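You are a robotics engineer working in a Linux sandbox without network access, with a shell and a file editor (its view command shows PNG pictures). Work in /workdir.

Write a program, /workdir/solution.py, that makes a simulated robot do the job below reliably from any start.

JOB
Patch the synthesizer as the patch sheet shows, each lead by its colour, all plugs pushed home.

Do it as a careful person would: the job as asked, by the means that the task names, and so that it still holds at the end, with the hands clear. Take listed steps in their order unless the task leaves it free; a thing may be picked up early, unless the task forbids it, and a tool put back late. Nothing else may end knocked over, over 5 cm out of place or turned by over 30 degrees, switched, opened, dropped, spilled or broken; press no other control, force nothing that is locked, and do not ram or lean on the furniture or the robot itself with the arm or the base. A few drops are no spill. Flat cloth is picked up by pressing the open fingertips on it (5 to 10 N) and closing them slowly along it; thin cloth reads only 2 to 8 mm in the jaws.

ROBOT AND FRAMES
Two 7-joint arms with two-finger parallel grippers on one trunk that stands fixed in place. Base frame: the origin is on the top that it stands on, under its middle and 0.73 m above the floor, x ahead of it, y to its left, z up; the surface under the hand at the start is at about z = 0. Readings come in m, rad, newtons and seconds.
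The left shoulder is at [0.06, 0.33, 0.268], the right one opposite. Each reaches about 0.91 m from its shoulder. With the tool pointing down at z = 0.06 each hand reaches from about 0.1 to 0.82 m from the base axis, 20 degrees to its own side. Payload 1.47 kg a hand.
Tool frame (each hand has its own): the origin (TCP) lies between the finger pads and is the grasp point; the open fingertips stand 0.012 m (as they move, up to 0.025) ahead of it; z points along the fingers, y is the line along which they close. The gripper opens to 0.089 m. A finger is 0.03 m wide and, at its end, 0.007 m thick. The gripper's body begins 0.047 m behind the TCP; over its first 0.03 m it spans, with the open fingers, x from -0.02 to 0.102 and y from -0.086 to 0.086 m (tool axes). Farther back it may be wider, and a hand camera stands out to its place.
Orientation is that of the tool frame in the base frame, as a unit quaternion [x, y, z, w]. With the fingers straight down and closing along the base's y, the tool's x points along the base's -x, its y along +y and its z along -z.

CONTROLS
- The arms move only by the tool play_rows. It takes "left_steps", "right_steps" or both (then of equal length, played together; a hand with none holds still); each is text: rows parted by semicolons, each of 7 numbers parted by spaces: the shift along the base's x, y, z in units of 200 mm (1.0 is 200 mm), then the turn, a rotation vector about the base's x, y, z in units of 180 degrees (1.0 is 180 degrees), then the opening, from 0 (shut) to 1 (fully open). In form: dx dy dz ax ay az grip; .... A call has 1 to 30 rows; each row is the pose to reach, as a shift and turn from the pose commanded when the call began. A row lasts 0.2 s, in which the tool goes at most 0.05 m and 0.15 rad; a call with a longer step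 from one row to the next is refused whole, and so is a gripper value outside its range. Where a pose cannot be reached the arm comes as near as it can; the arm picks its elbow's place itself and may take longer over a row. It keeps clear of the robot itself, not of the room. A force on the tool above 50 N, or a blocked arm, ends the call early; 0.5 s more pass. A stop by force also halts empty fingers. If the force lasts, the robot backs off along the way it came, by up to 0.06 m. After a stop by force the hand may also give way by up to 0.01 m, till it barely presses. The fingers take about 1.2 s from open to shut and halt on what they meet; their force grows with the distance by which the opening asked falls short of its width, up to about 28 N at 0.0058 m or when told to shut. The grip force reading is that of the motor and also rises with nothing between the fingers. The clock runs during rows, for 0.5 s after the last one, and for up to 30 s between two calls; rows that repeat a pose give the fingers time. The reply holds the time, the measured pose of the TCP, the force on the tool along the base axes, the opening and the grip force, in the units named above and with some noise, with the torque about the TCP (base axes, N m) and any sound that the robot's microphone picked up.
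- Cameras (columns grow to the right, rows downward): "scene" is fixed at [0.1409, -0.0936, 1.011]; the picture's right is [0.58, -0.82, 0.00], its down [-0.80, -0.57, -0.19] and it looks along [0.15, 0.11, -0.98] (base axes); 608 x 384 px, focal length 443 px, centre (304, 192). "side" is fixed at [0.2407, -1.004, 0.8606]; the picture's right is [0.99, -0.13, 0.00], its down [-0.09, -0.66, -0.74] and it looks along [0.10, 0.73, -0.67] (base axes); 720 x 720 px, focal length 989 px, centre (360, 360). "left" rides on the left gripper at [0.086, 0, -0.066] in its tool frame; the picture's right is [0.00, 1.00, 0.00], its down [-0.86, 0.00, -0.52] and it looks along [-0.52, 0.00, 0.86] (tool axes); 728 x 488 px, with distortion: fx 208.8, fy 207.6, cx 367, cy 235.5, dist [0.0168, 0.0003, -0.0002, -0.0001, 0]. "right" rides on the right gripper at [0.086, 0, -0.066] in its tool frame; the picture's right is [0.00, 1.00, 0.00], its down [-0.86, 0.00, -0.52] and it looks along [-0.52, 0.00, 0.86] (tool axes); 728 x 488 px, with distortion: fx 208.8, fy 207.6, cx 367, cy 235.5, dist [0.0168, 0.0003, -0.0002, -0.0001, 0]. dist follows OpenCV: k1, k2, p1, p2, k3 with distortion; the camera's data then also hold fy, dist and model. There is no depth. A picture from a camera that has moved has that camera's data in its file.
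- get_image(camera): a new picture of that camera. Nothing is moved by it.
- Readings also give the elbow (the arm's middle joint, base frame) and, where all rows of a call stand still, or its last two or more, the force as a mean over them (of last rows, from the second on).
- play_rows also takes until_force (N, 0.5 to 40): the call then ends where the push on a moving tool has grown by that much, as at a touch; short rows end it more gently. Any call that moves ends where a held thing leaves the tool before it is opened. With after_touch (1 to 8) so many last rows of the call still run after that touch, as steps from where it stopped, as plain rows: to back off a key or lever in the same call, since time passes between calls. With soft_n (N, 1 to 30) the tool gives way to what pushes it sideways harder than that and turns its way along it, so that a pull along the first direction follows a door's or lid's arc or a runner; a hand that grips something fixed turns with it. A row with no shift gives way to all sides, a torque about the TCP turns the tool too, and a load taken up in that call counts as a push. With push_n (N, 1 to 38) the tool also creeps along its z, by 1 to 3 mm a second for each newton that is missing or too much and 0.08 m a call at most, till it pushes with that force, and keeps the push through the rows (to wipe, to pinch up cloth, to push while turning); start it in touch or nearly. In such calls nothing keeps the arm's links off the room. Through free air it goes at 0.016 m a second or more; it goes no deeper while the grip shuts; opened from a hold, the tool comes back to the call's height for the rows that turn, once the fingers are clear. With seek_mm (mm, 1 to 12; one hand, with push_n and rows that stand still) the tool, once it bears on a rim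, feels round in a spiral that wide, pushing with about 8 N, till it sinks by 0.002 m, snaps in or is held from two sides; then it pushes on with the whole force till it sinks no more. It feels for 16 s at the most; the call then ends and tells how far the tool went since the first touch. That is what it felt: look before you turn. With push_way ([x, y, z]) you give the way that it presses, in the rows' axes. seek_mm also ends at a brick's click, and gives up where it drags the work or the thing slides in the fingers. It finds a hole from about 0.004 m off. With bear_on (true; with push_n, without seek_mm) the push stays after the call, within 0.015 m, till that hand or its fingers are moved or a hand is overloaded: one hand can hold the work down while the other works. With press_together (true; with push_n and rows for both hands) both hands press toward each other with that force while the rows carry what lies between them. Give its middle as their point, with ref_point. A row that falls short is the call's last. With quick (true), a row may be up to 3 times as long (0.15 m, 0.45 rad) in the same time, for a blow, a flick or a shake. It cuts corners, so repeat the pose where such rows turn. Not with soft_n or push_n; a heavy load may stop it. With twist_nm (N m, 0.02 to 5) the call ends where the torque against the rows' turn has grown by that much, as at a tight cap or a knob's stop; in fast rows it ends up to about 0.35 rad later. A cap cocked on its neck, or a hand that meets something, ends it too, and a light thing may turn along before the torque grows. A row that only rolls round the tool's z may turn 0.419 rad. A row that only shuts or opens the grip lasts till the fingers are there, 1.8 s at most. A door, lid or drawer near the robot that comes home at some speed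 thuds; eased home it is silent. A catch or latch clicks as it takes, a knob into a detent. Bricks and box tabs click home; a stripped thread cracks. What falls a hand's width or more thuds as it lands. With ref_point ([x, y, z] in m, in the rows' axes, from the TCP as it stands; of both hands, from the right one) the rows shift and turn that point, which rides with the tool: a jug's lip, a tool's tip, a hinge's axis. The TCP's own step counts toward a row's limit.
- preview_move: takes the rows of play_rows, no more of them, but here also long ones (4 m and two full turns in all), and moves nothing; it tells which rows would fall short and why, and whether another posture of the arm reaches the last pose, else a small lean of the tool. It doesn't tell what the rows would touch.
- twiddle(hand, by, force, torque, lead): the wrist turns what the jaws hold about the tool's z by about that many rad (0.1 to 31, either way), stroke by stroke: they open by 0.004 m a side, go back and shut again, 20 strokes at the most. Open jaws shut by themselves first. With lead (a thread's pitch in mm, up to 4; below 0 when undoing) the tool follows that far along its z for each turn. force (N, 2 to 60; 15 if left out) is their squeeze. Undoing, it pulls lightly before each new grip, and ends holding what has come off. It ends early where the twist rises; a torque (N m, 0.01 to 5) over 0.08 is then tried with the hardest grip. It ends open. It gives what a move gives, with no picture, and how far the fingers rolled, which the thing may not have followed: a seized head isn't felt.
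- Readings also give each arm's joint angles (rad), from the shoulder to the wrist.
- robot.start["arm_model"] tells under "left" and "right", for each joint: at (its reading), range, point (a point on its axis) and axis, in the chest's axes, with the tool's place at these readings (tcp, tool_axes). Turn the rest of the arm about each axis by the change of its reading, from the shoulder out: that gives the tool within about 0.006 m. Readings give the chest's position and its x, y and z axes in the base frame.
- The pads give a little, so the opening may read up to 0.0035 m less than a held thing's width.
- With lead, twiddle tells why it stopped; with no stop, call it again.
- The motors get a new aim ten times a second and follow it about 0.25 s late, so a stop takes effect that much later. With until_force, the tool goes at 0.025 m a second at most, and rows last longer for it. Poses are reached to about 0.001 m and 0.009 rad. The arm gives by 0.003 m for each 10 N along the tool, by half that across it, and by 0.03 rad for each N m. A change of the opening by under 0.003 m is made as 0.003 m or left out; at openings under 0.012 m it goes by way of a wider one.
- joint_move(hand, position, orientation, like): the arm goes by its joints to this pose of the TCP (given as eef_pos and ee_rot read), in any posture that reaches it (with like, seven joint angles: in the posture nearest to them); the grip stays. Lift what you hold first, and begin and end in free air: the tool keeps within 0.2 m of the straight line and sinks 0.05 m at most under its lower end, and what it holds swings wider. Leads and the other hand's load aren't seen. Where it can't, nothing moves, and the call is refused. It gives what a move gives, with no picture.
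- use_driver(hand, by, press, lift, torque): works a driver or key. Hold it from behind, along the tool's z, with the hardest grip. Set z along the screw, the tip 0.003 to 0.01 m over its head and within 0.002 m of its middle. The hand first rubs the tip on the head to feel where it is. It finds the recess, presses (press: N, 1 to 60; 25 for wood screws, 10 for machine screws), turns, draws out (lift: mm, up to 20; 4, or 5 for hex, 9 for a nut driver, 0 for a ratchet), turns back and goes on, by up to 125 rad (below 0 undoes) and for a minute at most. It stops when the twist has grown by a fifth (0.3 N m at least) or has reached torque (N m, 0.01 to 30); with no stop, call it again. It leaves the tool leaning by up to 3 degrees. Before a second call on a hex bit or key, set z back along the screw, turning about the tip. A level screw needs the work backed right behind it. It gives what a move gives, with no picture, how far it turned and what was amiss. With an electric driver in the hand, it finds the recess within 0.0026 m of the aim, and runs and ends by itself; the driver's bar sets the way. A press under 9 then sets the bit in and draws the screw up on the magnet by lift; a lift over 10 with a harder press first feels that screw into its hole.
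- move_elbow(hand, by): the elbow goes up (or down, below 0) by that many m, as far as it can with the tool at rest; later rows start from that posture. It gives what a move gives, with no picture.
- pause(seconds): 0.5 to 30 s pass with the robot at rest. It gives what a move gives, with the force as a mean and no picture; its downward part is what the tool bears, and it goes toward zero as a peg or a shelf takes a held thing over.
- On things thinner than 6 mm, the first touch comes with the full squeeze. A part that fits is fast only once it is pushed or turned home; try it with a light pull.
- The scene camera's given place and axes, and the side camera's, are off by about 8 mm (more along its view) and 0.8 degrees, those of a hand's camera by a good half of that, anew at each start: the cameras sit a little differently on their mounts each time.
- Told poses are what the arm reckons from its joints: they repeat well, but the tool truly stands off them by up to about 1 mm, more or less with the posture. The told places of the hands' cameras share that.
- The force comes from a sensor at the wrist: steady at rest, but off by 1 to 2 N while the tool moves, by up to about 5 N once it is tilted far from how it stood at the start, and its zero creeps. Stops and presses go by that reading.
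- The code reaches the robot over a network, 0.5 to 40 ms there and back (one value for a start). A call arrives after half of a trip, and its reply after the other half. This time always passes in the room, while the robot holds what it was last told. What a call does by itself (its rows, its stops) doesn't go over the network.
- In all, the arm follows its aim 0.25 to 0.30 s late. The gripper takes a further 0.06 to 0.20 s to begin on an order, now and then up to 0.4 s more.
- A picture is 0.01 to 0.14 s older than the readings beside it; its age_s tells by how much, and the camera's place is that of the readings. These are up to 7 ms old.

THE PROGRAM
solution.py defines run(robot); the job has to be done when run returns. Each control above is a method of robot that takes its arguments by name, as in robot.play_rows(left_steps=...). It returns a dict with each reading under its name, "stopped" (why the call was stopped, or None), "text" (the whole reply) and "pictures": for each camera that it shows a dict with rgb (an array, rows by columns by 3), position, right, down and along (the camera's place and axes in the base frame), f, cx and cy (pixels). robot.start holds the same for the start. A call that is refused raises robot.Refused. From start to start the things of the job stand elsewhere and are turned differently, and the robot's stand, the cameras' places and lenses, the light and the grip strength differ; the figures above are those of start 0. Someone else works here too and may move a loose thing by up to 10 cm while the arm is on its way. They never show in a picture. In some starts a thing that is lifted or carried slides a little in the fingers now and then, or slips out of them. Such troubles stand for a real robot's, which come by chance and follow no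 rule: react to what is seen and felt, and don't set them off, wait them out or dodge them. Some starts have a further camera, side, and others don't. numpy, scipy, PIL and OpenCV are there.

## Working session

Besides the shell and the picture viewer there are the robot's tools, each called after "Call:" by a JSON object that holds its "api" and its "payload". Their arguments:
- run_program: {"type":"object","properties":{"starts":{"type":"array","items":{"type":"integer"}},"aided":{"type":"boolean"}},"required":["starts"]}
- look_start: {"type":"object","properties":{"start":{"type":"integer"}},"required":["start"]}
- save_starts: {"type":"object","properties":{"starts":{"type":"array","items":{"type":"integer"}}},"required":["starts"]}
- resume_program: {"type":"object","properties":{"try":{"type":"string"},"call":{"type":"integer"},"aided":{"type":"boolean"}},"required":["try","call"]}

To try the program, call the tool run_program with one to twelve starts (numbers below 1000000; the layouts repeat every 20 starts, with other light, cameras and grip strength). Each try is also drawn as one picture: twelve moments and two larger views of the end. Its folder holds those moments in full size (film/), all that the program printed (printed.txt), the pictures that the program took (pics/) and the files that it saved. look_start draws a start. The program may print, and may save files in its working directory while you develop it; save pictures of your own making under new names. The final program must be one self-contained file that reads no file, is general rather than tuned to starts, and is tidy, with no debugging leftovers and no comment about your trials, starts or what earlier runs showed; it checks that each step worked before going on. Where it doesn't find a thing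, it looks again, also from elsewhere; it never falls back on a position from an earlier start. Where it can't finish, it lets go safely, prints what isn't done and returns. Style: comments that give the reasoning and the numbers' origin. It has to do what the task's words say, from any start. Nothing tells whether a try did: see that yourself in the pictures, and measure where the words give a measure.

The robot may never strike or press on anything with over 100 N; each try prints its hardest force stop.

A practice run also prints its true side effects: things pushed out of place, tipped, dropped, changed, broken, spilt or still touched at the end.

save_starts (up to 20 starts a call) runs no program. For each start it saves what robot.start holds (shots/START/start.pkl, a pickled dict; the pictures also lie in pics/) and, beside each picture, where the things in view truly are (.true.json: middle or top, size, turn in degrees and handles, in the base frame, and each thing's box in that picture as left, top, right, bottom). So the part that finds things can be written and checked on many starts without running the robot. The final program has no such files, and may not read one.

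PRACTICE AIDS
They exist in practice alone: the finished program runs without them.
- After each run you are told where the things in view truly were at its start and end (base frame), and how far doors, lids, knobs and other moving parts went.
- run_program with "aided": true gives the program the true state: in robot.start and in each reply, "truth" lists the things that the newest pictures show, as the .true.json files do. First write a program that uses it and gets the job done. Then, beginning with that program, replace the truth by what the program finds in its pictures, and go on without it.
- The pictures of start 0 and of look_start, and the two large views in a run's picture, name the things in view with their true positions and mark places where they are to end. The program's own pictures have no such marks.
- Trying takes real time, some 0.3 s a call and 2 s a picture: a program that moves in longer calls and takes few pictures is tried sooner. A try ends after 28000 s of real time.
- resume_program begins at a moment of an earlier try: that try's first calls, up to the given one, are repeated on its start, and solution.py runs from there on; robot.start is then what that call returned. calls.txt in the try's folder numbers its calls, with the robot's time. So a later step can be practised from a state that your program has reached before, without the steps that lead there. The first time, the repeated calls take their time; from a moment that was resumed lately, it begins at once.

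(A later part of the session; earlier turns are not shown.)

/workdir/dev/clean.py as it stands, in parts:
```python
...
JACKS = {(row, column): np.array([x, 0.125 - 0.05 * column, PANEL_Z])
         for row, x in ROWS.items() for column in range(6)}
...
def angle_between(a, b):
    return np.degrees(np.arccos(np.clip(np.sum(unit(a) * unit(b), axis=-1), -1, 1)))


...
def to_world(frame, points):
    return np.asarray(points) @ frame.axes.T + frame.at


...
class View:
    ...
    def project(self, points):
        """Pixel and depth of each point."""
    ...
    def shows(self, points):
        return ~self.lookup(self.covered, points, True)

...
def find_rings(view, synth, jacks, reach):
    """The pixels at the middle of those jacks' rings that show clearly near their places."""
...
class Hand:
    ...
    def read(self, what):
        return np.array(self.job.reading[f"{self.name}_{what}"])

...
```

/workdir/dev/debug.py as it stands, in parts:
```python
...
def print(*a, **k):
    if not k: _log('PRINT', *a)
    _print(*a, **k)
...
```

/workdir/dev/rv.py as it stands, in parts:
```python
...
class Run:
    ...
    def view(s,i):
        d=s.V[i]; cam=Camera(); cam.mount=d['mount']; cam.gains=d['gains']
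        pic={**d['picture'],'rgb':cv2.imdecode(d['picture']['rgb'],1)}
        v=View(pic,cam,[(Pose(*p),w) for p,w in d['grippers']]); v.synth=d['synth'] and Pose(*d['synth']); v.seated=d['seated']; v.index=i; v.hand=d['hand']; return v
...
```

```bash
cd /workdir; ./sm 031_start84 | cut -c1-200; ./sm 031_start87 | cut -c1-200; cat dev/debug.py
```

```text
== 031_start84
0@74 red d-r OUT3 s ssnap 
1@177 red g-r regrip IN0 s ssnap 
2@339 green g-r regrip "Trouble: the right arm finds no way for the plug." lay_down 
3@456 green g-l regrip IN3 s ssnap 
4@631 green g-l regrip OUT5 "The green plug did not find its jack." regrip OUT5 s ssnap 
5@980 blue d-l IN2 s ssnap 
6@1106 blue g-r regrip OUT0 s x push_home snap "The right hand is held back on its way up." 
7@1297 yellow d-r IN5 s ssnap 
8@1404 yellow g-l draw_out 
9@1479 yellow g-r draw_out 
10@1554 yellow g-r regrip OUT1 s ssnap inspect "All four leads are patched." END 
== 031_start87
0@86 red d-r OUT3 s x push_home snap 
1@205 red g-r regrip IN0 s s push_home snap 
2@380 green d-l IN3 s ssnap 
3@500 green g-l regrip OUT5 s x push_home snap 
4@693 blue d-l IN2 s ssnap 
5@822 blue g-r regrip OUT0 s ssnap 
6@1005 yellow d-r IN5 s ssnap 
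7@1116 yellow g-l draw_out 
8@1185 yellow g-r "Trouble: the right hand did not close on the plug." 
9@1244 yellow g-l draw_out 
10@1318 yellow g-r regrip OUT1 s ssnap inspect "All four leads are patched." END 


# ======== development wrapper (not part of the final program) ========
import time as _time, pickle as _pickle, traceback as _tb, os as _os
np.set_printoptions(precision=4, suppress=True, linewidth=220)
_LOG = open('log.txt', 'w'); _VIEWS = []; _T0 = _time.time(); _N = [0]; _COL = [None]
def _log(*a):
    print('[%4.0f]' % (_time.time() - _T0), *a, file=_LOG, flush=True)
_print = print
def print(*a, **k):
    if not k: _log('PRINT', *a)
    _print(*a, **k)
def _truth(job, colour=None):
    if 'truth' not in job.robot.start: return []
    r = job.robot.preview_move(left_steps='0 0 0 0 0 0 1')
    return [(t['name'][0], t['centre'], t['yaw'], t['tilt']) for t in r.get('truth', []) if 'plug' in t['name'] and (colour is None or colour in t['name'])]
def _fmt(p): return 'c%s ax%s' % (p.centre + 0.0085 * p.axis, p.axis.round(3))
_call = Job.call
def _dcall(self, control, **a):
    try: _call(self, control, **a)
    except Trouble as t:
        _log('  REFUSED', control, a, t); raise
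    r = self.reading; h = a.get('hand') or ('left' if 'left_steps' in a else 'right')
    extra = [l.replace('the force on the tool changed by as much as was asked; the commanded pose now l','TOUCH|').split('|')[0][:400] for l in r['text'].split('\n') if not l.startswith(('left_', 'right_', 'chest', 'clock')) and 'joints allow' not in l]
    dq = '' if 'like' not in a else 'dq%.2f' % np.abs(np.array(a['like']) - r[h + '_joint angles']).max()
    _N[0] += 1
    if 'heard' in r['text'] or (r['stopped'] and 'as was asked' not in r['stopped']): _log('  NOTE', 't%.0f' % r['clock'], extra)
    _log('   ', control[:5], h[0], '#%d' % _N[0], 't%.0f' % r['clock'], r[h + '_eef_pos'], 'q', np.round(r[h + '_joint angles'], 2), dq, 'F', r[h + '_wrist_force'], 'w', r[h + '_gripper_width'], a.get('until_force', ''), extra or '')
Job.call = _dcall
_look = Hand.look
def _dview(self):
    v = _look(self); v.index = len(_VIEWS); picture = v.picture
    _VIEWS.append(dict(hand=self.name, picture={**picture, 'rgb': cv2.imencode('.jpg', picture['rgb'], [cv2.IMWRITE_JPEG_QUALITY, 97, cv2.IMWRITE_JPEG_SAMPLING_FACTOR, cv2.IMWRITE_JPEG_SAMPLING_FACTOR_444])[1]}, mount=self.camera.mount.copy(), gains=self.camera.gains.copy(),
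                       grippers=[(tuple(p), w) for p, w in v.grippers], synth=self.scene.synth and tuple(self.scene.synth), seated=dict(self.scene.seated)))
    _log('    view', v.index, self.name, v.at.round(3)); return v
Hand.look = _dview
def _wrap(owner, name, show=None, truth=False):
    f = getattr(owner, name) if owner else globals()[name]
    def g(*a, **k):
        t = _time.time()
        if owner: _log(name, *[x for x in a[1:] if isinstance(x, (str, bool)) or (isinstance(x, tuple) and isinstance(x[0], str))])
        try: r = f(*a, **k)
        except Trouble as e:
            _log('  <-', name, 'TROUBLE', e, _truth(a[0]) if truth else ''); raise
        if show: _log('  <-', name, '%.1fs' % (_time.time() - t), show(a, r))
        if truth: _log('     TRUTH', _truth(a[0], next((x for x in a[1:] if isinstance(x, str)), None)))
        return r
    setattr(owner, name, g) if owner else globals().__setitem__(name, g)
def _grip(g): return g and '%s %s open %.3f cost %.2f held %s %s q %s' % (g.hand.name, _fmt(g.plug), g.opening, g.cost, g.held.centre, g.held.axis.round(2), g.joints.round(2))
_SHOW = dict(
    calibrate=(lambda a, r: (a[0].scene.synth.at, a[0].scene.synth.axes[1, 0], [(h.camera.mount, h.camera.gains) for h in a[0].hands]), False),
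    find_patch=(lambda a, r: (a[0].scene.sheet.at, a[0].patch), False),
    survey=(lambda a, r: {c: [_fmt(p) for p in v] for c, v in a[0].scene.loose.items()}, False),
    find_loose=(lambda a, r: [_fmt(p) for p in r], True), take=(lambda a, r: _fmt(in_world(a[1].hand.pose, a[1].hand.held)), True),
    choose_direct=(lambda a, r: r and (_grip(r[0]), r[2]), False), choose_grip=(lambda a, r: _grip(r[0]), False), draw_out=(None, True),
    find_hole=(lambda a, r: r, False), regrip=(None, False), insert=(None, True), push_home=(None, False), plug_in=(None, False), let_go=(None, False), leave=(None, True), inspect=(None, False), lay_down=(None, False), bring=(lambda a, r: r, False))
def _probe(self, look=False):
    if 'truth' not in self.robot.start: return
    colour = _COL[0]
    for h in self.hands:
        if h.held is not None:
            if look: h.look()
            _log('  probe', _fmt(in_world(h.pose, h.held)), _truth(self, colour)); return
    _log('  probe', _truth(self, colour))
Job.probe = _probe
for _n, (_s, _t) in _SHOW.items():
    if hasattr(Job, _n): _wrap(Job, _n, _s, _t)
_fs = Job.follow_synth
def _dfs(self, view, *a):
    b = self.scene.synth; r = _fs(self, view, *a)
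    if self.scene.synth is not b: _log('  SYNTH MOVED', view.index, self.scene.synth.at - b.at, self.scene.synth.axes[1, 0] - b.axes[1, 0])
    elif not r: _log('  synth', view.index, r)
    return r
Job.follow_synth = _dfs
_wrap(None, 'fit_plug', lambda a, r: ([v.index for v in a[0]], a[1], _fmt(r[0]), r[1].round(2).tolist()))
_plug_in = Job.plug_in; _SNAP = []
def _snap(self, colour):
    sc = self.scene; _COL[0] = colour
    _SNAP.append(dict(clock=self.reading['clock'], synth=tuple(sc.synth), sheet=tuple(sc.sheet), seated=dict(sc.seated), loose={c: [tuple(p) for p in v] for c, v in sc.loose.items()}, doorpost=sc.doorpost,
                      patch=self.patch, last=dict(self.last_seen), cams=[(h.camera.mount, h.camera.gains) for h in self.hands]))
    _pickle.dump(_SNAP, open('snaps.pkl', 'wb')); _log('SNAP', len(_SNAP) - 1, 'clock', self.reading['clock'])
    return _plug_in(self, colour)
Job.plug_in = _snap
_RESUME = None
def _resumed(robot):
    job = Job(robot); d = _pickle.loads(_RESUME); sc = job.scene
    sc.synth, sc.sheet, sc.seated, sc.doorpost, job.patch, job.last_seen = Pose(*d['synth']), Pose(*d['sheet']), d['seated'], d.get('doorpost', d['synth'][0] + DOORPOST), d['patch'], d['last']
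    sc.loose = {c: [Plug(*p) for p in v] for c, v in d['loose'].items()}
    for h, (m, g) in zip(job.hands, d['cams']): h.camera.mount, h.camera.gains = m, g
    [h.choose_parking() for h in job.hands]; job.patch_all(); [h.park() for h in job.hands]; print(job.left_undone())
_run = run
def run(robot):
    try: (_resumed if robot.start['clock'] > 1 else _run)(robot)
    except Exception:
        _log(_tb.format_exc()); _print(_tb.format_exc()[-700:])
    finally:
        _pickle.dump(_VIEWS, open('views.pkl', 'wb')); _log('END')
```

Call:
{"api": "run_program", "payload": {"starts": [100,101,103,106,108,112,113,114,115,116,117,118]}}

```text
start 100: the program ran to its end; ended at 1411 s after 710 calls; force stops 0; side effects: none; picture: runs/032_start100/film.png
truly, at the start (base frame, m): yellow synthesizer lead middle [0.414, -0.238, 0.013]; yellow synthesizer plug middle [0.274, -0.216, 0.017], turned -90.0 degrees; yellow synthesizer plug middle [0.274, -0.26, 0.017], turned -90.0 degrees; green synthesizer lead middle [0.414, 0.287, 0.013]; green synthesizer plug middle [0.273, 0.309, 0.017], turned -90.0 degrees; green synthesizer plug middle [0.273, 0.265, 0.017], turned -90.0 degrees; red synthesizer lead middle [0.414, -0.333, 0.013]; red synthesizer plug middle [0.274, -0.311, 0.017], turned -90.0 degrees; red synthesizer plug middle [0.274, -0.355, 0.017], turned -90.0 degrees; blue synthesizer lead middle [0.414, 0.192, 0.013]; blue synthesizer plug middle [0.273, 0.214, 0.017], turned -90.0 degrees; blue synthesizer plug middle [0.273, 0.17, 0.017], turned -90.0 degrees; desktop synthesizer middle [0.37, -0.023, 0.045], turned -90.0 degrees; synthesizer kit board middle [0.37, -0.023, 0.005], turned -90.0 degrees; patch sheet middle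 [0.65, -0.045, 0.133], turned -91.0 degrees
truly, at the end (base frame, m): yellow synthesizer lead middle [0.392, -0.062, 0.139]; yellow synthesizer plug middle [0.365, 0.052, 0.076], turned 122.0 degrees; yellow synthesizer plug middle [0.31, -0.148, 0.076], turned -119.0 degrees; green synthesizer lead middle [0.401, -0.114, 0.122]; green synthesizer plug middle [0.365, -0.148, 0.076], turned -130.0 degrees; green synthesizer plug middle [0.31, -0.048, 0.076], turned -47.0 degrees; red synthesizer lead middle [0.387, 0.054, 0.13]; red synthesizer plug middle [0.365, -0.048, 0.076], turned -98.0 degrees; red synthesizer plug middle [0.31, 0.102, 0.076], turned 21.0 degrees; blue synthesizer lead middle [0.405, 0.029, 0.133]; blue synthesizer plug middle [0.31, 0.002, 0.076], turned -90.0 degrees; blue synthesizer plug middle [0.365, 0.102, 0.076], turned 13.0 degrees
All four leads are patched.

start 101: the program ran to its end; ended at 1594 s after 840 calls; force stops 0; side effects: none; picture: runs/032_start101/film.png
truly, at the start (base frame, m): yellow synthesizer lead middle [0.414, -0.188, 0.013]; yellow synthesizer plug middle [0.274, -0.166, 0.017], turned -90.0 degrees; yellow synthesizer plug middle [0.274, -0.21, 0.017], turned -90.0 degrees; green synthesizer lead middle [0.414, 0.337, 0.013]; green synthesizer plug middle [0.274, 0.359, 0.017], turned -90.0 degrees; green synthesizer plug middle [0.274, 0.315, 0.017], turned -90.0 degrees; red synthesizer lead middle [0.414, -0.283, 0.013]; red synthesizer plug middle [0.274, -0.261, 0.017], turned -90.0 degrees; red synthesizer plug middle [0.274, -0.305, 0.017], turned -90.0 degrees; blue synthesizer lead middle [0.414, 0.242, 0.013]; blue synthesizer plug middle [0.274, 0.264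, 0.017], turned -90.0 degrees; blue synthesizer plug middle [0.274, 0.22, 0.017], turned -90.0 degrees; desktop synthesizer middle [0.369, 0.027, 0.045], turned -90.0 degrees; synthesizer kit board middle [0.369, 0.027, 0.005], turned -90.0 degrees; patch sheet middle [0.644, 0.012, 0.133], turned -90.0 degrees
truly, at the end (base frame, m): yellow synthesizer lead middle [0.394, 0.002, 0.151]; yellow synthesizer plug middle [0.365, 0.102, 0.076], turned -128.0 degrees; yellow synthesizer plug middle [0.31, -0.098, 0.076], turned -120.0 degrees; green synthesizer lead middle [0.401, -0.033, 0.124]; green synthesizer plug middle [0.364, -0.098, 0.076], turned -179.0 degrees; green synthesizer plug middle [0.31, 0.002, 0.076], turned -38.0 degrees; red synthesizer lead middle [0.329, 0.05, 0.131]; red synthesizer plug middle [0.365, 0.002, 0.076], turned -90.0 degrees; red synthesizer plug middle [0.31, 0.152, 0.076], turned 157.0 degrees; blue synthesizer lead middle [0.4, 0.078, 0.14]; blue synthesizer plug middle [0.309, 0.052, 0.076], turned -75.0 degrees; blue synthesizer plug middle [0.365, 0.152, 0.076], turned 56.0 degrees
Trouble: the plug slipped out of the grip.
Trouble: the right hand did not close on the plug.
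Trouble: the plug slipped out of the grip.
All four leads are patched.

start 103: the program ran to its end; ended at 2107 s after 1071 calls; force stops 0; side effects: none; picture: runs/032_start103/film.png
truly, at the start (base frame, m): yellow synthesizer lead middle [0.415, -0.181, 0.013]; yellow synthesizer plug middle [0.274, -0.159, 0.017], turned -90.0 degrees; yellow synthesizer plug middle [0.274, -0.203, 0.017], turned -90.0 degrees; green synthesizer lead middle [0.415, 0.344, 0.013]; green synthesizer plug middle [0.274, 0.366, 0.017], turned -90.0 degrees; green synthesizer plug middle [0.274, 0.322, 0.017], turned -90.0 degrees; red synthesizer lead middle [0.415, -0.276, 0.013]; red synthesizer plug middle [0.274, -0.254, 0.017], turned -90.0 degrees; red synthesizer plug middle [0.274, -0.298, 0.017], turned -90.0 degrees; blue synthesizer lead middle [0.415, 0.249, 0.013]; blue synthesizer plug middle [0.274, 0.271, 0.017], turned -90.0 degrees; blue synthesizer plug middle [0.274, 0.227, 0.017], turned -90.0 degrees; desktop synthesizer middle [0.37, 0.034, 0.045], turned -90.0 degrees; synthesizer kit board middle [0.37, 0.034, 0.005], turned -90.0 degrees; patch sheet middle [0.645, 0.027, 0.133], turned -90.0 degrees
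truly, at the end (base frame, m): yellow synthesizer lead middle [0.391, 0.014, 0.139]; yellow synthesizer plug middle [0.366, 0.109, 0.076], turned -128.0 degrees; yellow synthesizer plug middle [0.311, -0.091, 0.076], turned -122.0 degrees; green synthesizer lead middle [0.326, -0.09, 0.108]; green synthesizer plug middle [0.311, 0.009, 0.076], turned 169.0 degrees; green synthesizer plug middle [0.366, -0.091, 0.076], turned 35.0 degrees; red synthesizer lead middle [0.394, 0.107, 0.127]; red synthesizer plug middle [0.366, 0.009, 0.076], turned -86.0 degrees; red synthesizer plug middle [0.311, 0.159, 0.076], turned 9.0 degrees; blue synthesizer lead middle [0.401, 0.078, 0.137]; blue synthesizer plug middle [0.366, 0.159, 0.076], turned 71.0 degrees; blue synthesizer plug middle [0.31, 0.059, 0.076], turned -35.0 degrees
Trouble: the plug slipped out of the grip.
Trouble: the plug slipped out of the grip.
Trouble: a plug lies where no grip has room.
The right hand is held back on its way up.
The right hand is held back on its way up.
The right hand is held back on its way up.
All four leads are patched.

start 106: the program ran to its end; ended at 1530 s after 762 calls; force stops 0; side effects: none; picture: runs/032_start106/film.png
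truly, at the start (base frame, m): yellow synthesizer lead middle [0.412, -0.227, 0.013]; yellow synthesizer plug middle [0.272, -0.205, 0.017], turned -90.0 degrees; yellow synthesizer plug middle [0.272, -0.249, 0.017], turned -90.0 degrees; green synthesizer lead middle [0.409, 0.298, 0.013]; green synthesizer plug middle [0.268, 0.32, 0.017], turned -90.0 degrees; green synthesizer plug middle [0.268, 0.276, 0.017], turned -90.0 degrees; red synthesizer lead middle [0.413, -0.321, 0.013]; red synthesizer plug middle [0.272, -0.3, 0.017], turned -90.0 degrees; red synthesizer plug middle [0.273, -0.344, 0.017], turned -90.0 degrees; blue synthesizer lead middle [0.409, 0.204, 0.013]; blue synthesizer plug middle [0.269, 0.225, 0.017], turned -90.0 degrees; blue synthesizer plug middle [0.269, 0.181, 0.017], turned -90.0 degrees; desktop synthesizer middle [0.366, -0.012, 0.045], turned -90.0 degrees; patch sheet middle [0.645, -0.023, 0.133], turned -90.0 degrees; synthesizer kit board middle [0.366, -0.012, 0.005], turned -90.0 degrees
truly, at the end (base frame, m): yellow synthesizer lead middle [0.386, -0.042, 0.128]; yellow synthesizer plug middle [0.361, 0.064, 0.076], turned -160.0 degrees; yellow synthesizer plug middle [0.307, -0.136, 0.076], turned -121.0 degrees; green synthesizer lead middle [0.346, -0.116, 0.131]; green synthesizer plug middle [0.363, -0.136, 0.076], turned -158.0 degrees; green synthesizer plug middle [0.307, -0.037, 0.076], turned -67.0 degrees; red synthesizer lead middle [0.386, 0.047, 0.115]; red synthesizer plug middle [0.362, -0.036, 0.076], turned -81.0 degrees; red synthesizer plug middle [0.306, 0.113, 0.076], turned 17.0 degrees; blue synthesizer lead middle [0.392, 0.06, 0.108]; blue synthesizer plug middle [0.307, 0.013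, 0.076], turned -92.0 degrees; blue synthesizer plug middle [0.361, 0.114, 0.076], turned -14.0 degrees
A cord has tugged at the hand.
The left hand is held back on its way up.
The left hand is held back on its way up.
All four leads are patched.

start 108: the program ran to its end; ended at 1488 s after 758 calls; force stops 0; side effects: none; picture: runs/032_start108/film.png
truly, at the start (base frame, m): yellow synthesizer lead middle [0.414, -0.238, 0.013]; yellow synthesizer plug middle [0.274, -0.216, 0.017], turned -90.0 degrees; yellow synthesizer plug middle [0.274, -0.26, 0.017], turned -90.0 degrees; green synthesizer lead middle [0.414, 0.287, 0.013]; green synthesizer plug middle [0.274, 0.309, 0.017], turned -90.0 degrees; green synthesizer plug middle [0.274, 0.265, 0.017], turned -90.0 degrees; red synthesizer lead middle [0.414, -0.333, 0.013]; red synthesizer plug middle [0.274, -0.311, 0.017], turned -90.0 degrees; red synthesizer plug middle [0.274, -0.355, 0.017], turned -90.0 degrees; blue synthesizer lead middle [0.414, 0.192, 0.013]; blue synthesizer plug middle [0.274, 0.214, 0.017], turned -90.0 degrees; blue synthesizer plug middle [0.274, 0.17, 0.017], turned -90.0 degrees; desktop synthesizer middle [0.369, -0.023, 0.045], turned -90.0 degrees; synthesizer kit board middle [0.369, -0.023, 0.005], turned -90.0 degrees; patch sheet middle [0.643, -0.004, 0.133], turned -90.0 degrees
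truly, at the end (base frame, m): yellow synthesizer lead middle [0.354, -0.027, 0.122]; yellow synthesizer plug middle [0.364, 0.052, 0.076], turned -118.0 degrees; yellow synthesizer plug middle [0.31, -0.148, 0.076], turned -125.0 degrees; green synthesizer lead middle [0.392, -0.133, 0.119]; green synthesizer plug middle [0.365, -0.148, 0.076], turned -145.0 degrees; green synthesizer plug middle [0.31, -0.048, 0.076], turned -48.0 degrees; red synthesizer lead middle [0.388, 0.042, 0.11]; red synthesizer plug middle [0.365, -0.048, 0.076], turned -94.0 degrees; red synthesizer plug middle [0.31, 0.102, 0.076], turned 18.0 degrees; blue synthesizer lead middle [0.395, 0.057, 0.106]; blue synthesizer plug middle [0.31, 0.002, 0.076], turned -92.0 degrees; blue synthesizer plug middle [0.365, 0.102, 0.076], turned -9.0 degrees
All four leads are patched.

start 112: the program ran to its end; ended at 1450 s after 742 calls; force stops 0; side effects: none; picture: runs/032_start112/film.png
truly, at the start (base frame, m): yellow synthesizer lead middle [0.414, -0.138, 0.013]; yellow synthesizer plug middle [0.274, -0.116, 0.017], turned -90.0 degrees; yellow synthesizer plug middle [0.274, -0.16, 0.017], turned -90.0 degrees; green synthesizer lead middle [0.414, 0.387, 0.013]; green synthesizer plug middle [0.273, 0.409, 0.017], turned -90.0 degrees; green synthesizer plug middle [0.273, 0.365, 0.017], turned -90.0 degrees; red synthesizer lead middle [0.414, -0.233, 0.013]; red synthesizer plug middle [0.274, -0.211, 0.017], turned -90.0 degrees; red synthesizer plug middle [0.274, -0.255, 0.017], turned -90.0 degrees; blue synthesizer lead middle [0.414, 0.292, 0.013]; blue synthesizer plug middle [0.273, 0.314, 0.017], turned -90.0 degrees; blue synthesizer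 plug middle [0.273, 0.27, 0.017], turned -90.0 degrees; desktop synthesizer middle [0.369, 0.077, 0.045], turned -90.0 degrees; synthesizer kit board middle [0.369, 0.077, 0.005], turned -90.0 degrees; patch sheet middle [0.645, 0.077, 0.133], turned -90.0 degrees
truly, at the end (base frame, m): yellow synthesizer lead middle [0.39, 0.057, 0.136]; yellow synthesizer plug middle [0.365, 0.153, 0.076], turned -111.0 degrees; yellow synthesizer plug middle [0.31, -0.048, 0.076], turned -109.0 degrees; green synthesizer lead middle [0.316, -0.024, 0.131]; green synthesizer plug middle [0.365, -0.048, 0.076], turned -170.0 degrees; green synthesizer plug middle [0.31, 0.052, 0.076], turned 155.0 degrees; red synthesizer lead middle [0.394, 0.147, 0.117]; red synthesizer plug middle [0.365, 0.053, 0.076], turned -78.0 degrees; red synthesizer plug middle [0.31, 0.202, 0.076], turned 25.0 degrees; blue synthesizer lead middle [0.404, 0.13, 0.123]; blue synthesizer plug middle [0.31, 0.102, 0.076], turned -78.0 degrees; blue synthesizer plug middle [0.365, 0.202, 0.076], turned 51.0 degrees
A cord has tugged at the hand.
A cord has tugged at the hand.
A cord has tugged at the hand.
The right hand is held back on its way up.
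The right hand is held back on its way up.
The right hand is held back on its way up.
The right hand is held back on its way up.
The right hand is held back on its way up.
All four leads are patched.

start 113: the program ran to its end; ended at 1522 s after 777 calls; force stops 0; side effects: none; picture: runs/032_start113/film.png
truly, at the start (base frame, m): yellow synthesizer lead middle [0.414, -0.238, 0.013]; yellow synthesizer plug middle [0.274, -0.216, 0.017], turned -90.0 degrees; yellow synthesizer plug middle [0.274, -0.26, 0.017], turned -90.0 degrees; green synthesizer lead middle [0.414, 0.287, 0.013]; green synthesizer plug middle [0.273, 0.309, 0.017], turned -90.0 degrees; green synthesizer plug middle [0.273, 0.265, 0.017], turned -90.0 degrees; red synthesizer lead middle [0.414, -0.333, 0.013]; red synthesizer plug middle [0.274, -0.311, 0.017], turned -90.0 degrees; red synthesizer plug middle [0.274, -0.355, 0.017], turned -90.0 degrees; blue synthesizer lead middle [0.414, 0.192, 0.013]; blue synthesizer plug middle [0.273, 0.214, 0.017], turned -90.0 degrees; blue synthesizer plug middle [0.273, 0.17, 0.017], turned -90.0 degrees; desktop synthesizer middle [0.37, -0.023, 0.045], turned -90.0 degrees; synthesizer kit board middle [0.37, -0.023, 0.005], turned -90.0 degrees; patch sheet middle [0.645, -0.023, 0.133], turned -90.0 degrees
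truly, at the end (base frame, m): yellow synthesizer lead middle [0.386, -0.043, 0.117]; yellow synthesizer plug middle [0.365, 0.053, 0.076], turned -135.0 degrees; yellow synthesizer plug middle [0.31, -0.147, 0.076], turned -121.0 degrees; green synthesizer lead middle [0.388, -0.135, 0.119]; green synthesizer plug middle [0.365, -0.148, 0.076], turned -154.0 degrees; green synthesizer plug middle [0.31, -0.048, 0.076], turned -45.0 degrees; red synthesizer lead middle [0.393, 0.034, 0.108]; red synthesizer plug middle [0.364, -0.048, 0.076], turned -96.0 degrees; red synthesizer plug middle [0.31, 0.102, 0.076], turned 14.0 degrees; blue synthesizer lead middle [0.398, 0.05, 0.109]; blue synthesizer plug middle [0.31, 0.002, 0.076], turned -93.0 degrees; blue synthesizer plug middle [0.364, 0.103, 0.076], turned 4.0 degrees
A cord has tugged at the hand.
All four leads are patched.

start 114: the program ran to its end; ended at 1501 s after 768 calls; force stops 0; side effects: none; picture: runs/032_start114/film.png
truly, at the start (base frame, m): yellow synthesizer lead middle [0.414, -0.188, 0.013]; yellow synthesizer plug middle [0.274, -0.166, 0.017], turned -90.0 degrees; yellow synthesizer plug middle [0.274, -0.21, 0.017], turned -90.0 degrees; green synthesizer lead middle [0.414, 0.337, 0.013]; green synthesizer plug middle [0.273, 0.359, 0.017], turned -90.0 degrees; green synthesizer plug middle [0.273, 0.315, 0.017], turned -90.0 degrees; red synthesizer lead middle [0.414, -0.283, 0.013]; red synthesizer plug middle [0.274, -0.261, 0.017], turned -90.0 degrees; red synthesizer plug middle [0.274, -0.305, 0.017], turned -90.0 degrees; blue synthesizer lead middle [0.414, 0.242, 0.013]; blue synthesizer plug middle [0.273, 0.264, 0.017], turned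 -90.0 degrees; blue synthesizer plug middle [0.273, 0.22, 0.017], turned -90.0 degrees; desktop synthesizer middle [0.369, 0.027, 0.045], turned -90.0 degrees; synthesizer kit board middle [0.369, 0.027, 0.005], turned -90.0 degrees; patch sheet middle [0.645, 0.027, 0.133], turned -90.0 degrees
truly, at the end (base frame, m): yellow synthesizer lead middle [0.286, 0.025, 0.16]; yellow synthesizer plug middle [0.365, 0.102, 0.076], turned -84.0 degrees; yellow synthesizer plug middle [0.31, -0.098, 0.076], turned -110.0 degrees; green synthesizer lead middle [0.403, -0.04, 0.119]; green synthesizer plug middle [0.365, -0.098, 0.076], turned -139.0 degrees; green synthesizer plug middle [0.31, 0.002, 0.076], turned -36.0 degrees; red synthesizer lead middle [0.385, 0.107, 0.135]; red synthesizer plug middle [0.365, 0.002, 0.076], turned -83.0 degrees; red synthesizer plug middle [0.31, 0.152, 0.076], turned 12.0 degrees; blue synthesizer lead middle [0.406, 0.082, 0.133]; blue synthesizer plug middle [0.31, 0.052, 0.076], turned -68.0 degrees; blue synthesizer plug middle [0.365, 0.152, 0.076], turned -5.0 degrees
All four leads are patched.

start 115: the program ran to its end; ended at 1751 s after 877 calls; force stops 0; side effects: none; picture: runs/032_start115/film.png
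truly, at the start (base frame, m): yellow synthesizer lead middle [0.414, -0.138, 0.013]; yellow synthesizer plug middle [0.274, -0.116, 0.017], turned -90.0 degrees; yellow synthesizer plug middle [0.274, -0.16, 0.017], turned -90.0 degrees; green synthesizer lead middle [0.414, 0.387, 0.013]; green synthesizer plug middle [0.273, 0.409, 0.017], turned -90.0 degrees; green synthesizer plug middle [0.273, 0.365, 0.017], turned -90.0 degrees; red synthesizer lead middle [0.414, -0.233, 0.013]; red synthesizer plug middle [0.274, -0.211, 0.017], turned -90.0 degrees; red synthesizer plug middle [0.274, -0.255, 0.017], turned -90.0 degrees; blue synthesizer lead middle [0.414, 0.292, 0.013]; blue synthesizer plug middle [0.273, 0.314, 0.017], turned -90.0 degrees; blue synthesizer plug middle [0.273, 0.27, 0.017], turned -90.0 degrees; desktop synthesizer middle [0.369, 0.077, 0.045], turned -90.0 degrees; synthesizer kit board middle [0.369, 0.077, 0.005], turned -90.0 degrees; patch sheet middle [0.645, 0.077, 0.133], turned -90.0 degrees
truly, at the end (base frame, m): yellow synthesizer lead middle [0.281, 0.057, 0.139]; yellow synthesizer plug middle [0.364, 0.152, 0.076], turned 95.0 degrees; yellow synthesizer plug middle [0.309, -0.048, 0.076], turned -109.0 degrees; green synthesizer lead middle [0.341, -0.052, 0.098]; green synthesizer plug middle [0.365, -0.048, 0.076], turned -140.0 degrees; green synthesizer plug middle [0.309, 0.052, 0.076], turned 159.0 degrees; red synthesizer lead middle [0.395, 0.149, 0.129]; red synthesizer plug middle [0.364, 0.052, 0.076], turned -75.0 degrees; red synthesizer plug middle [0.31, 0.202, 0.076], turned 28.0 degrees; blue synthesizer lead middle [0.394, 0.131, 0.178]; blue synthesizer plug middle [0.31, 0.102, 0.076],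 turned -75.0 degrees; blue synthesizer plug middle [0.364, 0.202, 0.076], turned 51.0 degrees
Trouble: the synthesizer is not where it was.
The right hand is held back on its way up.
The right hand is held back on its way up.
The right hand is held back on its way up.
The right hand is held back on its way up.
The right hand is held back on its way up.
Trouble: the yellow plug is not where it was.
Trouble: the yellow plug is not where it was.
All four leads are patched.

start 116: the program ran to its end; ended at 1482 s after 776 calls; force stops 0; side effects: none; picture: runs/032_start116/film.png
truly, at the start (base frame, m): yellow synthesizer lead middle [0.414, -0.238, 0.013]; yellow synthesizer plug middle [0.274, -0.216, 0.017], turned -90.0 degrees; yellow synthesizer plug middle [0.274, -0.26, 0.017], turned -90.0 degrees; green synthesizer lead middle [0.414, 0.287, 0.013]; green synthesizer plug middle [0.273, 0.309, 0.017], turned -90.0 degrees; green synthesizer plug middle [0.273, 0.265, 0.017], turned -90.0 degrees; red synthesizer lead middle [0.414, -0.333, 0.013]; red synthesizer plug middle [0.274, -0.311, 0.017], turned -90.0 degrees; red synthesizer plug middle [0.274, -0.355, 0.017], turned -90.0 degrees; blue synthesizer lead middle [0.414, 0.192, 0.013]; blue synthesizer plug middle [0.273, 0.214, 0.017], turned -90.0 degrees; blue synthesizer plug middle [0.273, 0.17, 0.017], turned -90.0 degrees; desktop synthesizer middle [0.37, -0.023, 0.045], turned -90.0 degrees; synthesizer kit board middle [0.37, -0.023, 0.005], turned -90.0 degrees; patch sheet middle [0.645, -0.023, 0.133], turned -90.0 degrees
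truly, at the end (base frame, m): yellow synthesizer lead middle [0.392, -0.063, 0.142]; yellow synthesizer plug middle [0.365, 0.052, 0.076], turned 122.0 degrees; yellow synthesizer plug middle [0.31, -0.148, 0.076], turned -123.0 degrees; green synthesizer lead middle [0.401, -0.118, 0.121]; green synthesizer plug middle [0.365, -0.148, 0.076], turned -131.0 degrees; green synthesizer plug middle [0.31, -0.048, 0.076], turned -37.0 degrees; red synthesizer lead middle [0.394, 0.052, 0.135]; red synthesizer plug middle [0.365, -0.048, 0.076], turned -94.0 degrees; red synthesizer plug middle [0.31, 0.102, 0.076], turned 22.0 degrees; blue synthesizer lead middle [0.406, 0.029, 0.137]; blue synthesizer plug middle [0.31, 0.002, 0.076], turned -107.0 degrees; blue synthesizer plug middle [0.365, 0.103, 0.076], turned 4.0 degrees
All four leads are patched.

start 117: the program ran to its end; ended at 1492 s after 763 calls; force stops 0; side effects: none; picture: runs/032_start117/film.png
truly, at the start (base frame, m): yellow synthesizer lead middle [0.414, -0.238, 0.013]; yellow synthesizer plug middle [0.274, -0.216, 0.017], turned -90.0 degrees; yellow synthesizer plug middle [0.274, -0.26, 0.017], turned -90.0 degrees; green synthesizer lead middle [0.414, 0.287, 0.013]; green synthesizer plug middle [0.273, 0.309, 0.017], turned -90.0 degrees; green synthesizer plug middle [0.273, 0.265, 0.017], turned -90.0 degrees; red synthesizer lead middle [0.414, -0.333, 0.013]; red synthesizer plug middle [0.274, -0.311, 0.017], turned -90.0 degrees; red synthesizer plug middle [0.274, -0.355, 0.017], turned -90.0 degrees; blue synthesizer lead middle [0.414, 0.192, 0.013]; blue synthesizer plug middle [0.273, 0.214, 0.017], turned -90.0 degrees; blue synthesizer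 plug middle [0.273, 0.17, 0.017], turned -90.0 degrees; desktop synthesizer middle [0.37, -0.023, 0.045], turned -90.0 degrees; synthesizer kit board middle [0.37, -0.023, 0.005], turned -90.0 degrees; patch sheet middle [0.645, -0.023, 0.133], turned -90.0 degrees
truly, at the end (base frame, m): yellow synthesizer lead middle [0.295, -0.028, 0.176]; yellow synthesizer plug middle [0.365, 0.052, 0.076], turned -101.0 degrees; yellow synthesizer plug middle [0.31, -0.148, 0.076], turned -120.0 degrees; green synthesizer lead middle [0.373, -0.149, 0.124]; green synthesizer plug middle [0.365, -0.148, 0.076], turned -145.0 degrees; green synthesizer plug middle [0.31, -0.048, 0.076], turned -48.0 degrees; red synthesizer lead middle [0.39, 0.053, 0.129]; red synthesizer plug middle [0.365, -0.048, 0.076], turned -96.0 degrees; red synthesizer plug middle [0.31, 0.102, 0.076], turned 19.0 degrees; blue synthesizer lead middle [0.405, 0.027, 0.134]; blue synthesizer plug middle [0.31, 0.002, 0.076], turned -89.0 degrees; blue synthesizer plug middle [0.365, 0.102, 0.076], turned 4.0 degrees
Trouble: the plug slipped out of the grip.
All four leads are patched.

start 118: the program ran to its end; ended at 1535 s after 780 calls; force stops 0; side effects: none; picture: runs/032_start118/film.png
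truly, at the start (base frame, m): yellow synthesizer lead middle [0.414, -0.238, 0.013]; yellow synthesizer plug middle [0.274, -0.216, 0.017], turned -90.0 degrees; yellow synthesizer plug middle [0.274, -0.26, 0.017], turned -90.0 degrees; green synthesizer lead middle [0.414, 0.287, 0.013]; green synthesizer plug middle [0.273, 0.309, 0.017], turned -90.0 degrees; green synthesizer plug middle [0.273, 0.265, 0.017], turned -90.0 degrees; red synthesizer lead middle [0.414, -0.333, 0.013]; red synthesizer plug middle [0.274, -0.311, 0.017], turned -90.0 degrees; red synthesizer plug middle [0.274, -0.355, 0.017], turned -90.0 degrees; blue synthesizer lead middle [0.414, 0.192, 0.013]; blue synthesizer plug middle [0.273, 0.214, 0.017], turned -90.0 degrees; blue synthesizer plug middle [0.273, 0.17, 0.017], turned -90.0 degrees; desktop synthesizer middle [0.37, -0.023, 0.045], turned -90.0 degrees; synthesizer kit board middle [0.37, -0.023, 0.005], turned -90.0 degrees; patch sheet middle [0.645, -0.023, 0.133], turned -90.0 degrees
truly, at the end (base frame, m): yellow synthesizer lead middle [0.391, -0.063, 0.128]; yellow synthesizer plug middle [0.365, 0.052, 0.076], turned 125.0 degrees; yellow synthesizer plug middle [0.31, -0.148, 0.076], turned -118.0 degrees; green synthesizer lead middle [0.398, -0.124, 0.121]; green synthesizer plug middle [0.364, -0.148, 0.076], turned -140.0 degrees; green synthesizer plug middle [0.31, -0.048, 0.076], turned -36.0 degrees; red synthesizer lead middle [0.398, 0.045, 0.119]; red synthesizer plug middle [0.365, -0.048, 0.076], turned -94.0 degrees; red synthesizer plug middle [0.31, 0.102, 0.076], turned 17.0 degrees; blue synthesizer lead middle [0.403, 0.032, 0.122]; blue synthesizer plug middle [0.31, 0.002, 0.076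], turned -90.0 degrees; blue synthesizer plug middle [0.364, 0.102, 0.076], turned 5.0 degrees
A cord has tugged at the hand.
A cord has tugged at the hand.
The left hand is held back on its way up.
All four leads are patched.
```

```bash
cd /workdir; for s in 101 103 106 112 115 118; do ./sm 032_start$s | cut -c1-420; done
```

```text
== 032_start101
0@73 red d-r OUT3 s ssnap 
1@170 red g-r regrip  t223 the held thing left the tool "Trouble: the plug slipped out of the grip." 
2@229 red g-r "Trouble: the right hand did not close on the plug." 
3@286 red g-r  t333 the held thing left the tool draw_out  t333 the held thing left the tool "Trouble: the plug slipped out of the grip." 
4@343 red g-r draw_out 
5@409 red g-r regrip IN0 s ssnap 
6@577 green d-l IN3 s ssnap 
7@692 green g-l regrip OUT5 s ssnap 
8@868 blue d-l IN2 s s push_home snap 
9@1002 blue g-r regrip OUT0 s x push_home snap 
10@1191 yellow d-r IN5 s ssnap 
11@1295 yellow g-r draw_out 
12@1370 yellow g-r regrip OUT1 s s push_home snap inspect "All four leads are patched." END 
== 032_start103
0@86 red d-r OUT3 s ssnap 
1@184 red g-r regrip IN0 s x push_home snap 
2@368 green g-r draw_out 
3@453 green d-l IN3 s ssnap 
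4@603 green g-l draw_out 
5@688 green g-l regrip OUT5 s x push_home snap 
6@903 blue g-r draw_out  t972 the held thing left the tool "Trouble: the plug slipped out of the grip." 
7@985 blue g-r draw_out 
8@1056 blue g-r draw_out  t1122 the held thing left the tool "Trouble: the plug slipped out of the grip." 
9@1135 blue g-r draw_out 
10@1213 blue d-l OUT0 s x push_home snap 
11@1338 blue "Trouble: a plug lies where no grip has room." 
12@1374 blue g-r draw_out 
13@1438 blue g-r draw_out 
14@1510 blue g-l regrip IN2 s ssnap 
15@1680 yellow d-r IN5 s ssnap 
16@1784 yellow g-r draw_out 
17@1859 yellow g-r regrip OUT1 s x push_home snap "The right hand is held back on its way up." "The right hand is held back on its way up." "The right hand is held back on its way up." inspect "All four leads are patched." END 
== 032_start106
0@71 red d-r OUT3 s x push_home snap 
1@189 red g-r regrip IN0 s x push_home snap 
2@372 green d-l IN3 s ssnap 
3@483 green g-l regrip OUT5 s x push_home snap 
4@682 blue d-l IN2 s ssnap 
5@803 blue g-r regrip OUT0 s x push_home snap 
6@999 yellow d-r IN5 s x push_home snap 
7@1128 yellow g-l draw_out "A cord has tugged at the hand." 
8@1201 yellow g-l draw_out "The left hand is held back on its way up." "The left hand is held back on its way up." 
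9@1311 yellow g-r regrip OUT1 s s push_home snap inspect "All four leads are patched." END 
== 032_start112
0@68 red d-r OUT3 s ssnap 
1@163 red g-r regrip IN0 s s push_home snap 
2@348 green d-l IN3 s ssnap 
3@500 green g-l regrip OUT5 s x push_home snap 
4@690 blue d-l IN2 s ssnap 
5@806 blue g-r regrip "A cord has tugged at the hand." "A cord has tugged at the hand." "A cord has tugged at the hand." OUT0 s x push_home snap "The right hand is held back on its way up." "The right hand is held back on its way up." "The right hand is held back on its way up." "The right hand is held back on its way up." "The right hand is held back on its way up." 
6@1028 yellow d-r IN5 s ssnap 
7@1147 yellow g-r draw_out 
8@1214 yellow g-r regrip OUT1 s x push_home snap inspect "All four leads are patched." END 
== 032_start115
0@88 red d-r OUT3 s ssnap 
1@186 red g-r regrip IN0 s ssnap 
2@356 green d-l IN3 s ssnap 
3@510 green g-l regrip OUT5 s ssnap 
4@682 blue d-l IN2 s ssnap 
5@826 blue g-r regrip OUT0 s x push_home snap 
6@1013 yellow d-r IN5 s ssnap 
7@1124 yellow g-r draw_out 
8@1195 yellow g-r regrip synth 78 False "Trouble: the synthesizer is not where it was." lay_down "The right hand is held back on its way up." "The right hand is held back on its way up." "The right hand is held back on its way up." "The right hand is held back on its way up." "The right hand is held back on its way up." 
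9@1446 yellow g-r "Trouble: the yellow plug is not where it was." 
10@1497 yellow g-r "Trouble: the yellow plug is not where it was." 
11@1542 yellow g-r regrip OUT1 s ssnap inspect "All four leads are patched." END 
== 032_start118
0@72 red d-r OUT3 s x push_home snap 
1@187 red g-r regrip IN0 s ssnap 
2@351 green d-l IN3 s ssnap 
3@474 green g-l regrip OUT5 s ssnap 
4@654 blue d-l IN2 s ssnap 
5@774 blue g-l regrip OUT0 s ssnap 
6@940 yellow d-r IN5 s ssnap 
7@1054 yellow g-l draw_out "A cord has tugged at the hand." 
8@1132 yellow g-l draw_out "A cord has tugged at the hand." 
9@1206 yellow g-l  t1261 the held thing left the tool draw_out "The left hand is held back on its way up." 
10@1298 yellow g-l regrip OUT1 s x push_home snap inspect "All four leads are patched." END 
```

```bash
cd /workdir; ./sg 032_start115 8 'view|synth|bring|PRINT|TROUBLE|lay_down|let_go' 200 | head -40; cat dev/rv.py | head -60
```

```text
view 73 right [0.28 0.076 0.408]
view 74 right [ 0.243 -0.296 0.237]
view 75 right [ 0.28 -0.133 0.28 ]
view 76 right [ 0.1 -0.152 0.278]
view 77 right [ 0.351 -0.103 0.123]
bring yellow ('OUT', 1) False
view 78 right [0.393 0.23 0.209]
synth 78 False
<- bring TROUBLE the synthesizer is not where it was 
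<- insert TROUBLE the synthesizer is not where it was []
<- plug_in TROUBLE the synthesizer is not where it was 
PRINT Trouble: the synthesizer is not where it was.
let_go yellow
let_go yellow
lay_down yellow
PRINT The right hand is held back on its way up.
PRINT The right hand is held back on its way up.
PRINT The right hand is held back on its way up.
PRINT The right hand is held back on its way up.
PRINT The right hand is held back on its way up.
import pickle,json,time,sys,glob,os
exec(open('/workdir/dev/clean.py').read())
np.set_printoptions(precision=4,suppress=True,linewidth=200)
class Run:
    def __init__(s,name):
        s.dir=glob.glob(f'/workdir/runs/{name}*')[0]; s.V=pickle.load(open(s.dir+'/views.pkl','rb'))
    def view(s,i):
        d=s.V[i]; cam=Camera(); cam.mount=d['mount']; cam.gains=d['gains']
        pic={**d['picture'],'rgb':cv2.imdecode(d['picture']['rgb'],1)}
        v=View(pic,cam,[(Pose(*p),w) for p,w in d['grippers']]); v.synth=d['synth'] and Pose(*d['synth']); v.seated=d['seated']; v.index=i; v.hand=d['hand']; return v
def crop(v,centre,half=0.06,size=480,plugs=(),colour=None,gain=1.4,cover=False):
    uv,d=v.project(centre); r=half*208/d; k=size/(2*r)
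    u,w=np.meshgrid(uv[0]+(np.arange(size)-size/2)/k,uv[1]+(np.arange(size)-size/2)/k); u=u.astype(np.float32); w=w.astype(np.float32)
    src=v.rgb*gain if colour is None else np.dstack([v.mask(colour)*255]*2+[v.covered*120.]).astype(np.float32)
    im=np.clip(cv2.remap(src,u,w,cv2.INTER_CUBIC),0,255).astype(np.uint8)
    rays=v.rays(np.c_[u.ravel(),w.ravel()].astype(float))
    for p,c in zip(plugs,((255,0,255),(0,255,255),(255,255,255))):
        o=plug_outline(v.at,rays,p.centre[None],p.axis[None])[0].reshape(size,size)
        cs,_=cv2.findContours((o<0).astype(np.uint8),cv2.RETR_LIST,cv2.CHAIN_APPROX_NONE); cv2.drawContours(im,cs,-1,c,1)
        t=(v.project(p.centre+TIP*p.axis)[0]-uv)*k+size/2; cv2.circle(im,tuple(int(a) for a in t),3,c,1)
    return im
def show(ims,n=3,name='z'):
    ims=list(ims)
    while len(ims)%n: ims.append(ims[0]*0)
    cv2.imwrite(f'/workdir/mine/{name}.png',np.vstack([np.hstack(ims[i:i+n]) for i in range(0,len(ims),n)])[...,::-1])
def full(r,idx,n=2,gain=1.2,name='z',scale=1):
    ims=[]
    for i in idx:
        im=np.clip(r.view(i).rgb*gain,0,255).astype(np.uint8)
        if scale!=1: im=cv2.resize(im,None,fx=scale,fy=scale,interpolation=cv2.INTER_AREA)
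        cv2.putText(im,str(i),(5,20),0,0.6,(255,255,0),2); ims.append(im)
    show(ims,n,name)
```

```bash
cd /workdir; cat > dev/t40.py <<'E'
exec(open('/workdir/dev/rv.py').read())
r=Run('032_start115'); v=r.view(78)
im=np.clip(v.rgb*1.3,0,255).astype(np.uint8)
im=cv2.resize(im,None,fx=1.6,fy=1.6,interpolation=cv2.INTER_CUBIC)
for j,p in JACKS.items():
    w=to_world(v.synth,p); uv,d=v.project(w)
    free=j not in v.seated
    print(j,free,bool(v.shows(w)),round(float(angle_between(v.at-w,Z)),1),uv.round(0))
    cv2.circle(im,tuple(int(a*1.6) for a in uv),3,(255,0,255) if free else (0,255,255),-1)
free=[j for j in JACKS if j not in v.seated]
print(find_rings(v,v.synth,free,0.006))
cv2.imwrite('mine/z.png',im[...,::-1])
E
python3 dev/t40.py
```

```text
('OUT', 0) False True 15.7 [340. 171.]
('OUT', 1) True True 30.2 [367. 231.]
('OUT', 2) True False 42.6 [386. 275.]
('OUT', 3) False False 51.7 [401. 310.]
('OUT', 4) True False 58.2 [413. 337.]
('OUT', 5) False False 63.0 [423. 360.]
('IN', 0) False True 31.9 [270. 198.]
('IN', 1) True True 38.8 [305. 251.]
('IN', 2) False False 47.0 [331. 291.]
('IN', 3) False False 54.1 [352. 322.]
('IN', 4) True True 59.6 [368. 347.]
('IN', 5) False True 63.9 [381. 368.]
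{}
```

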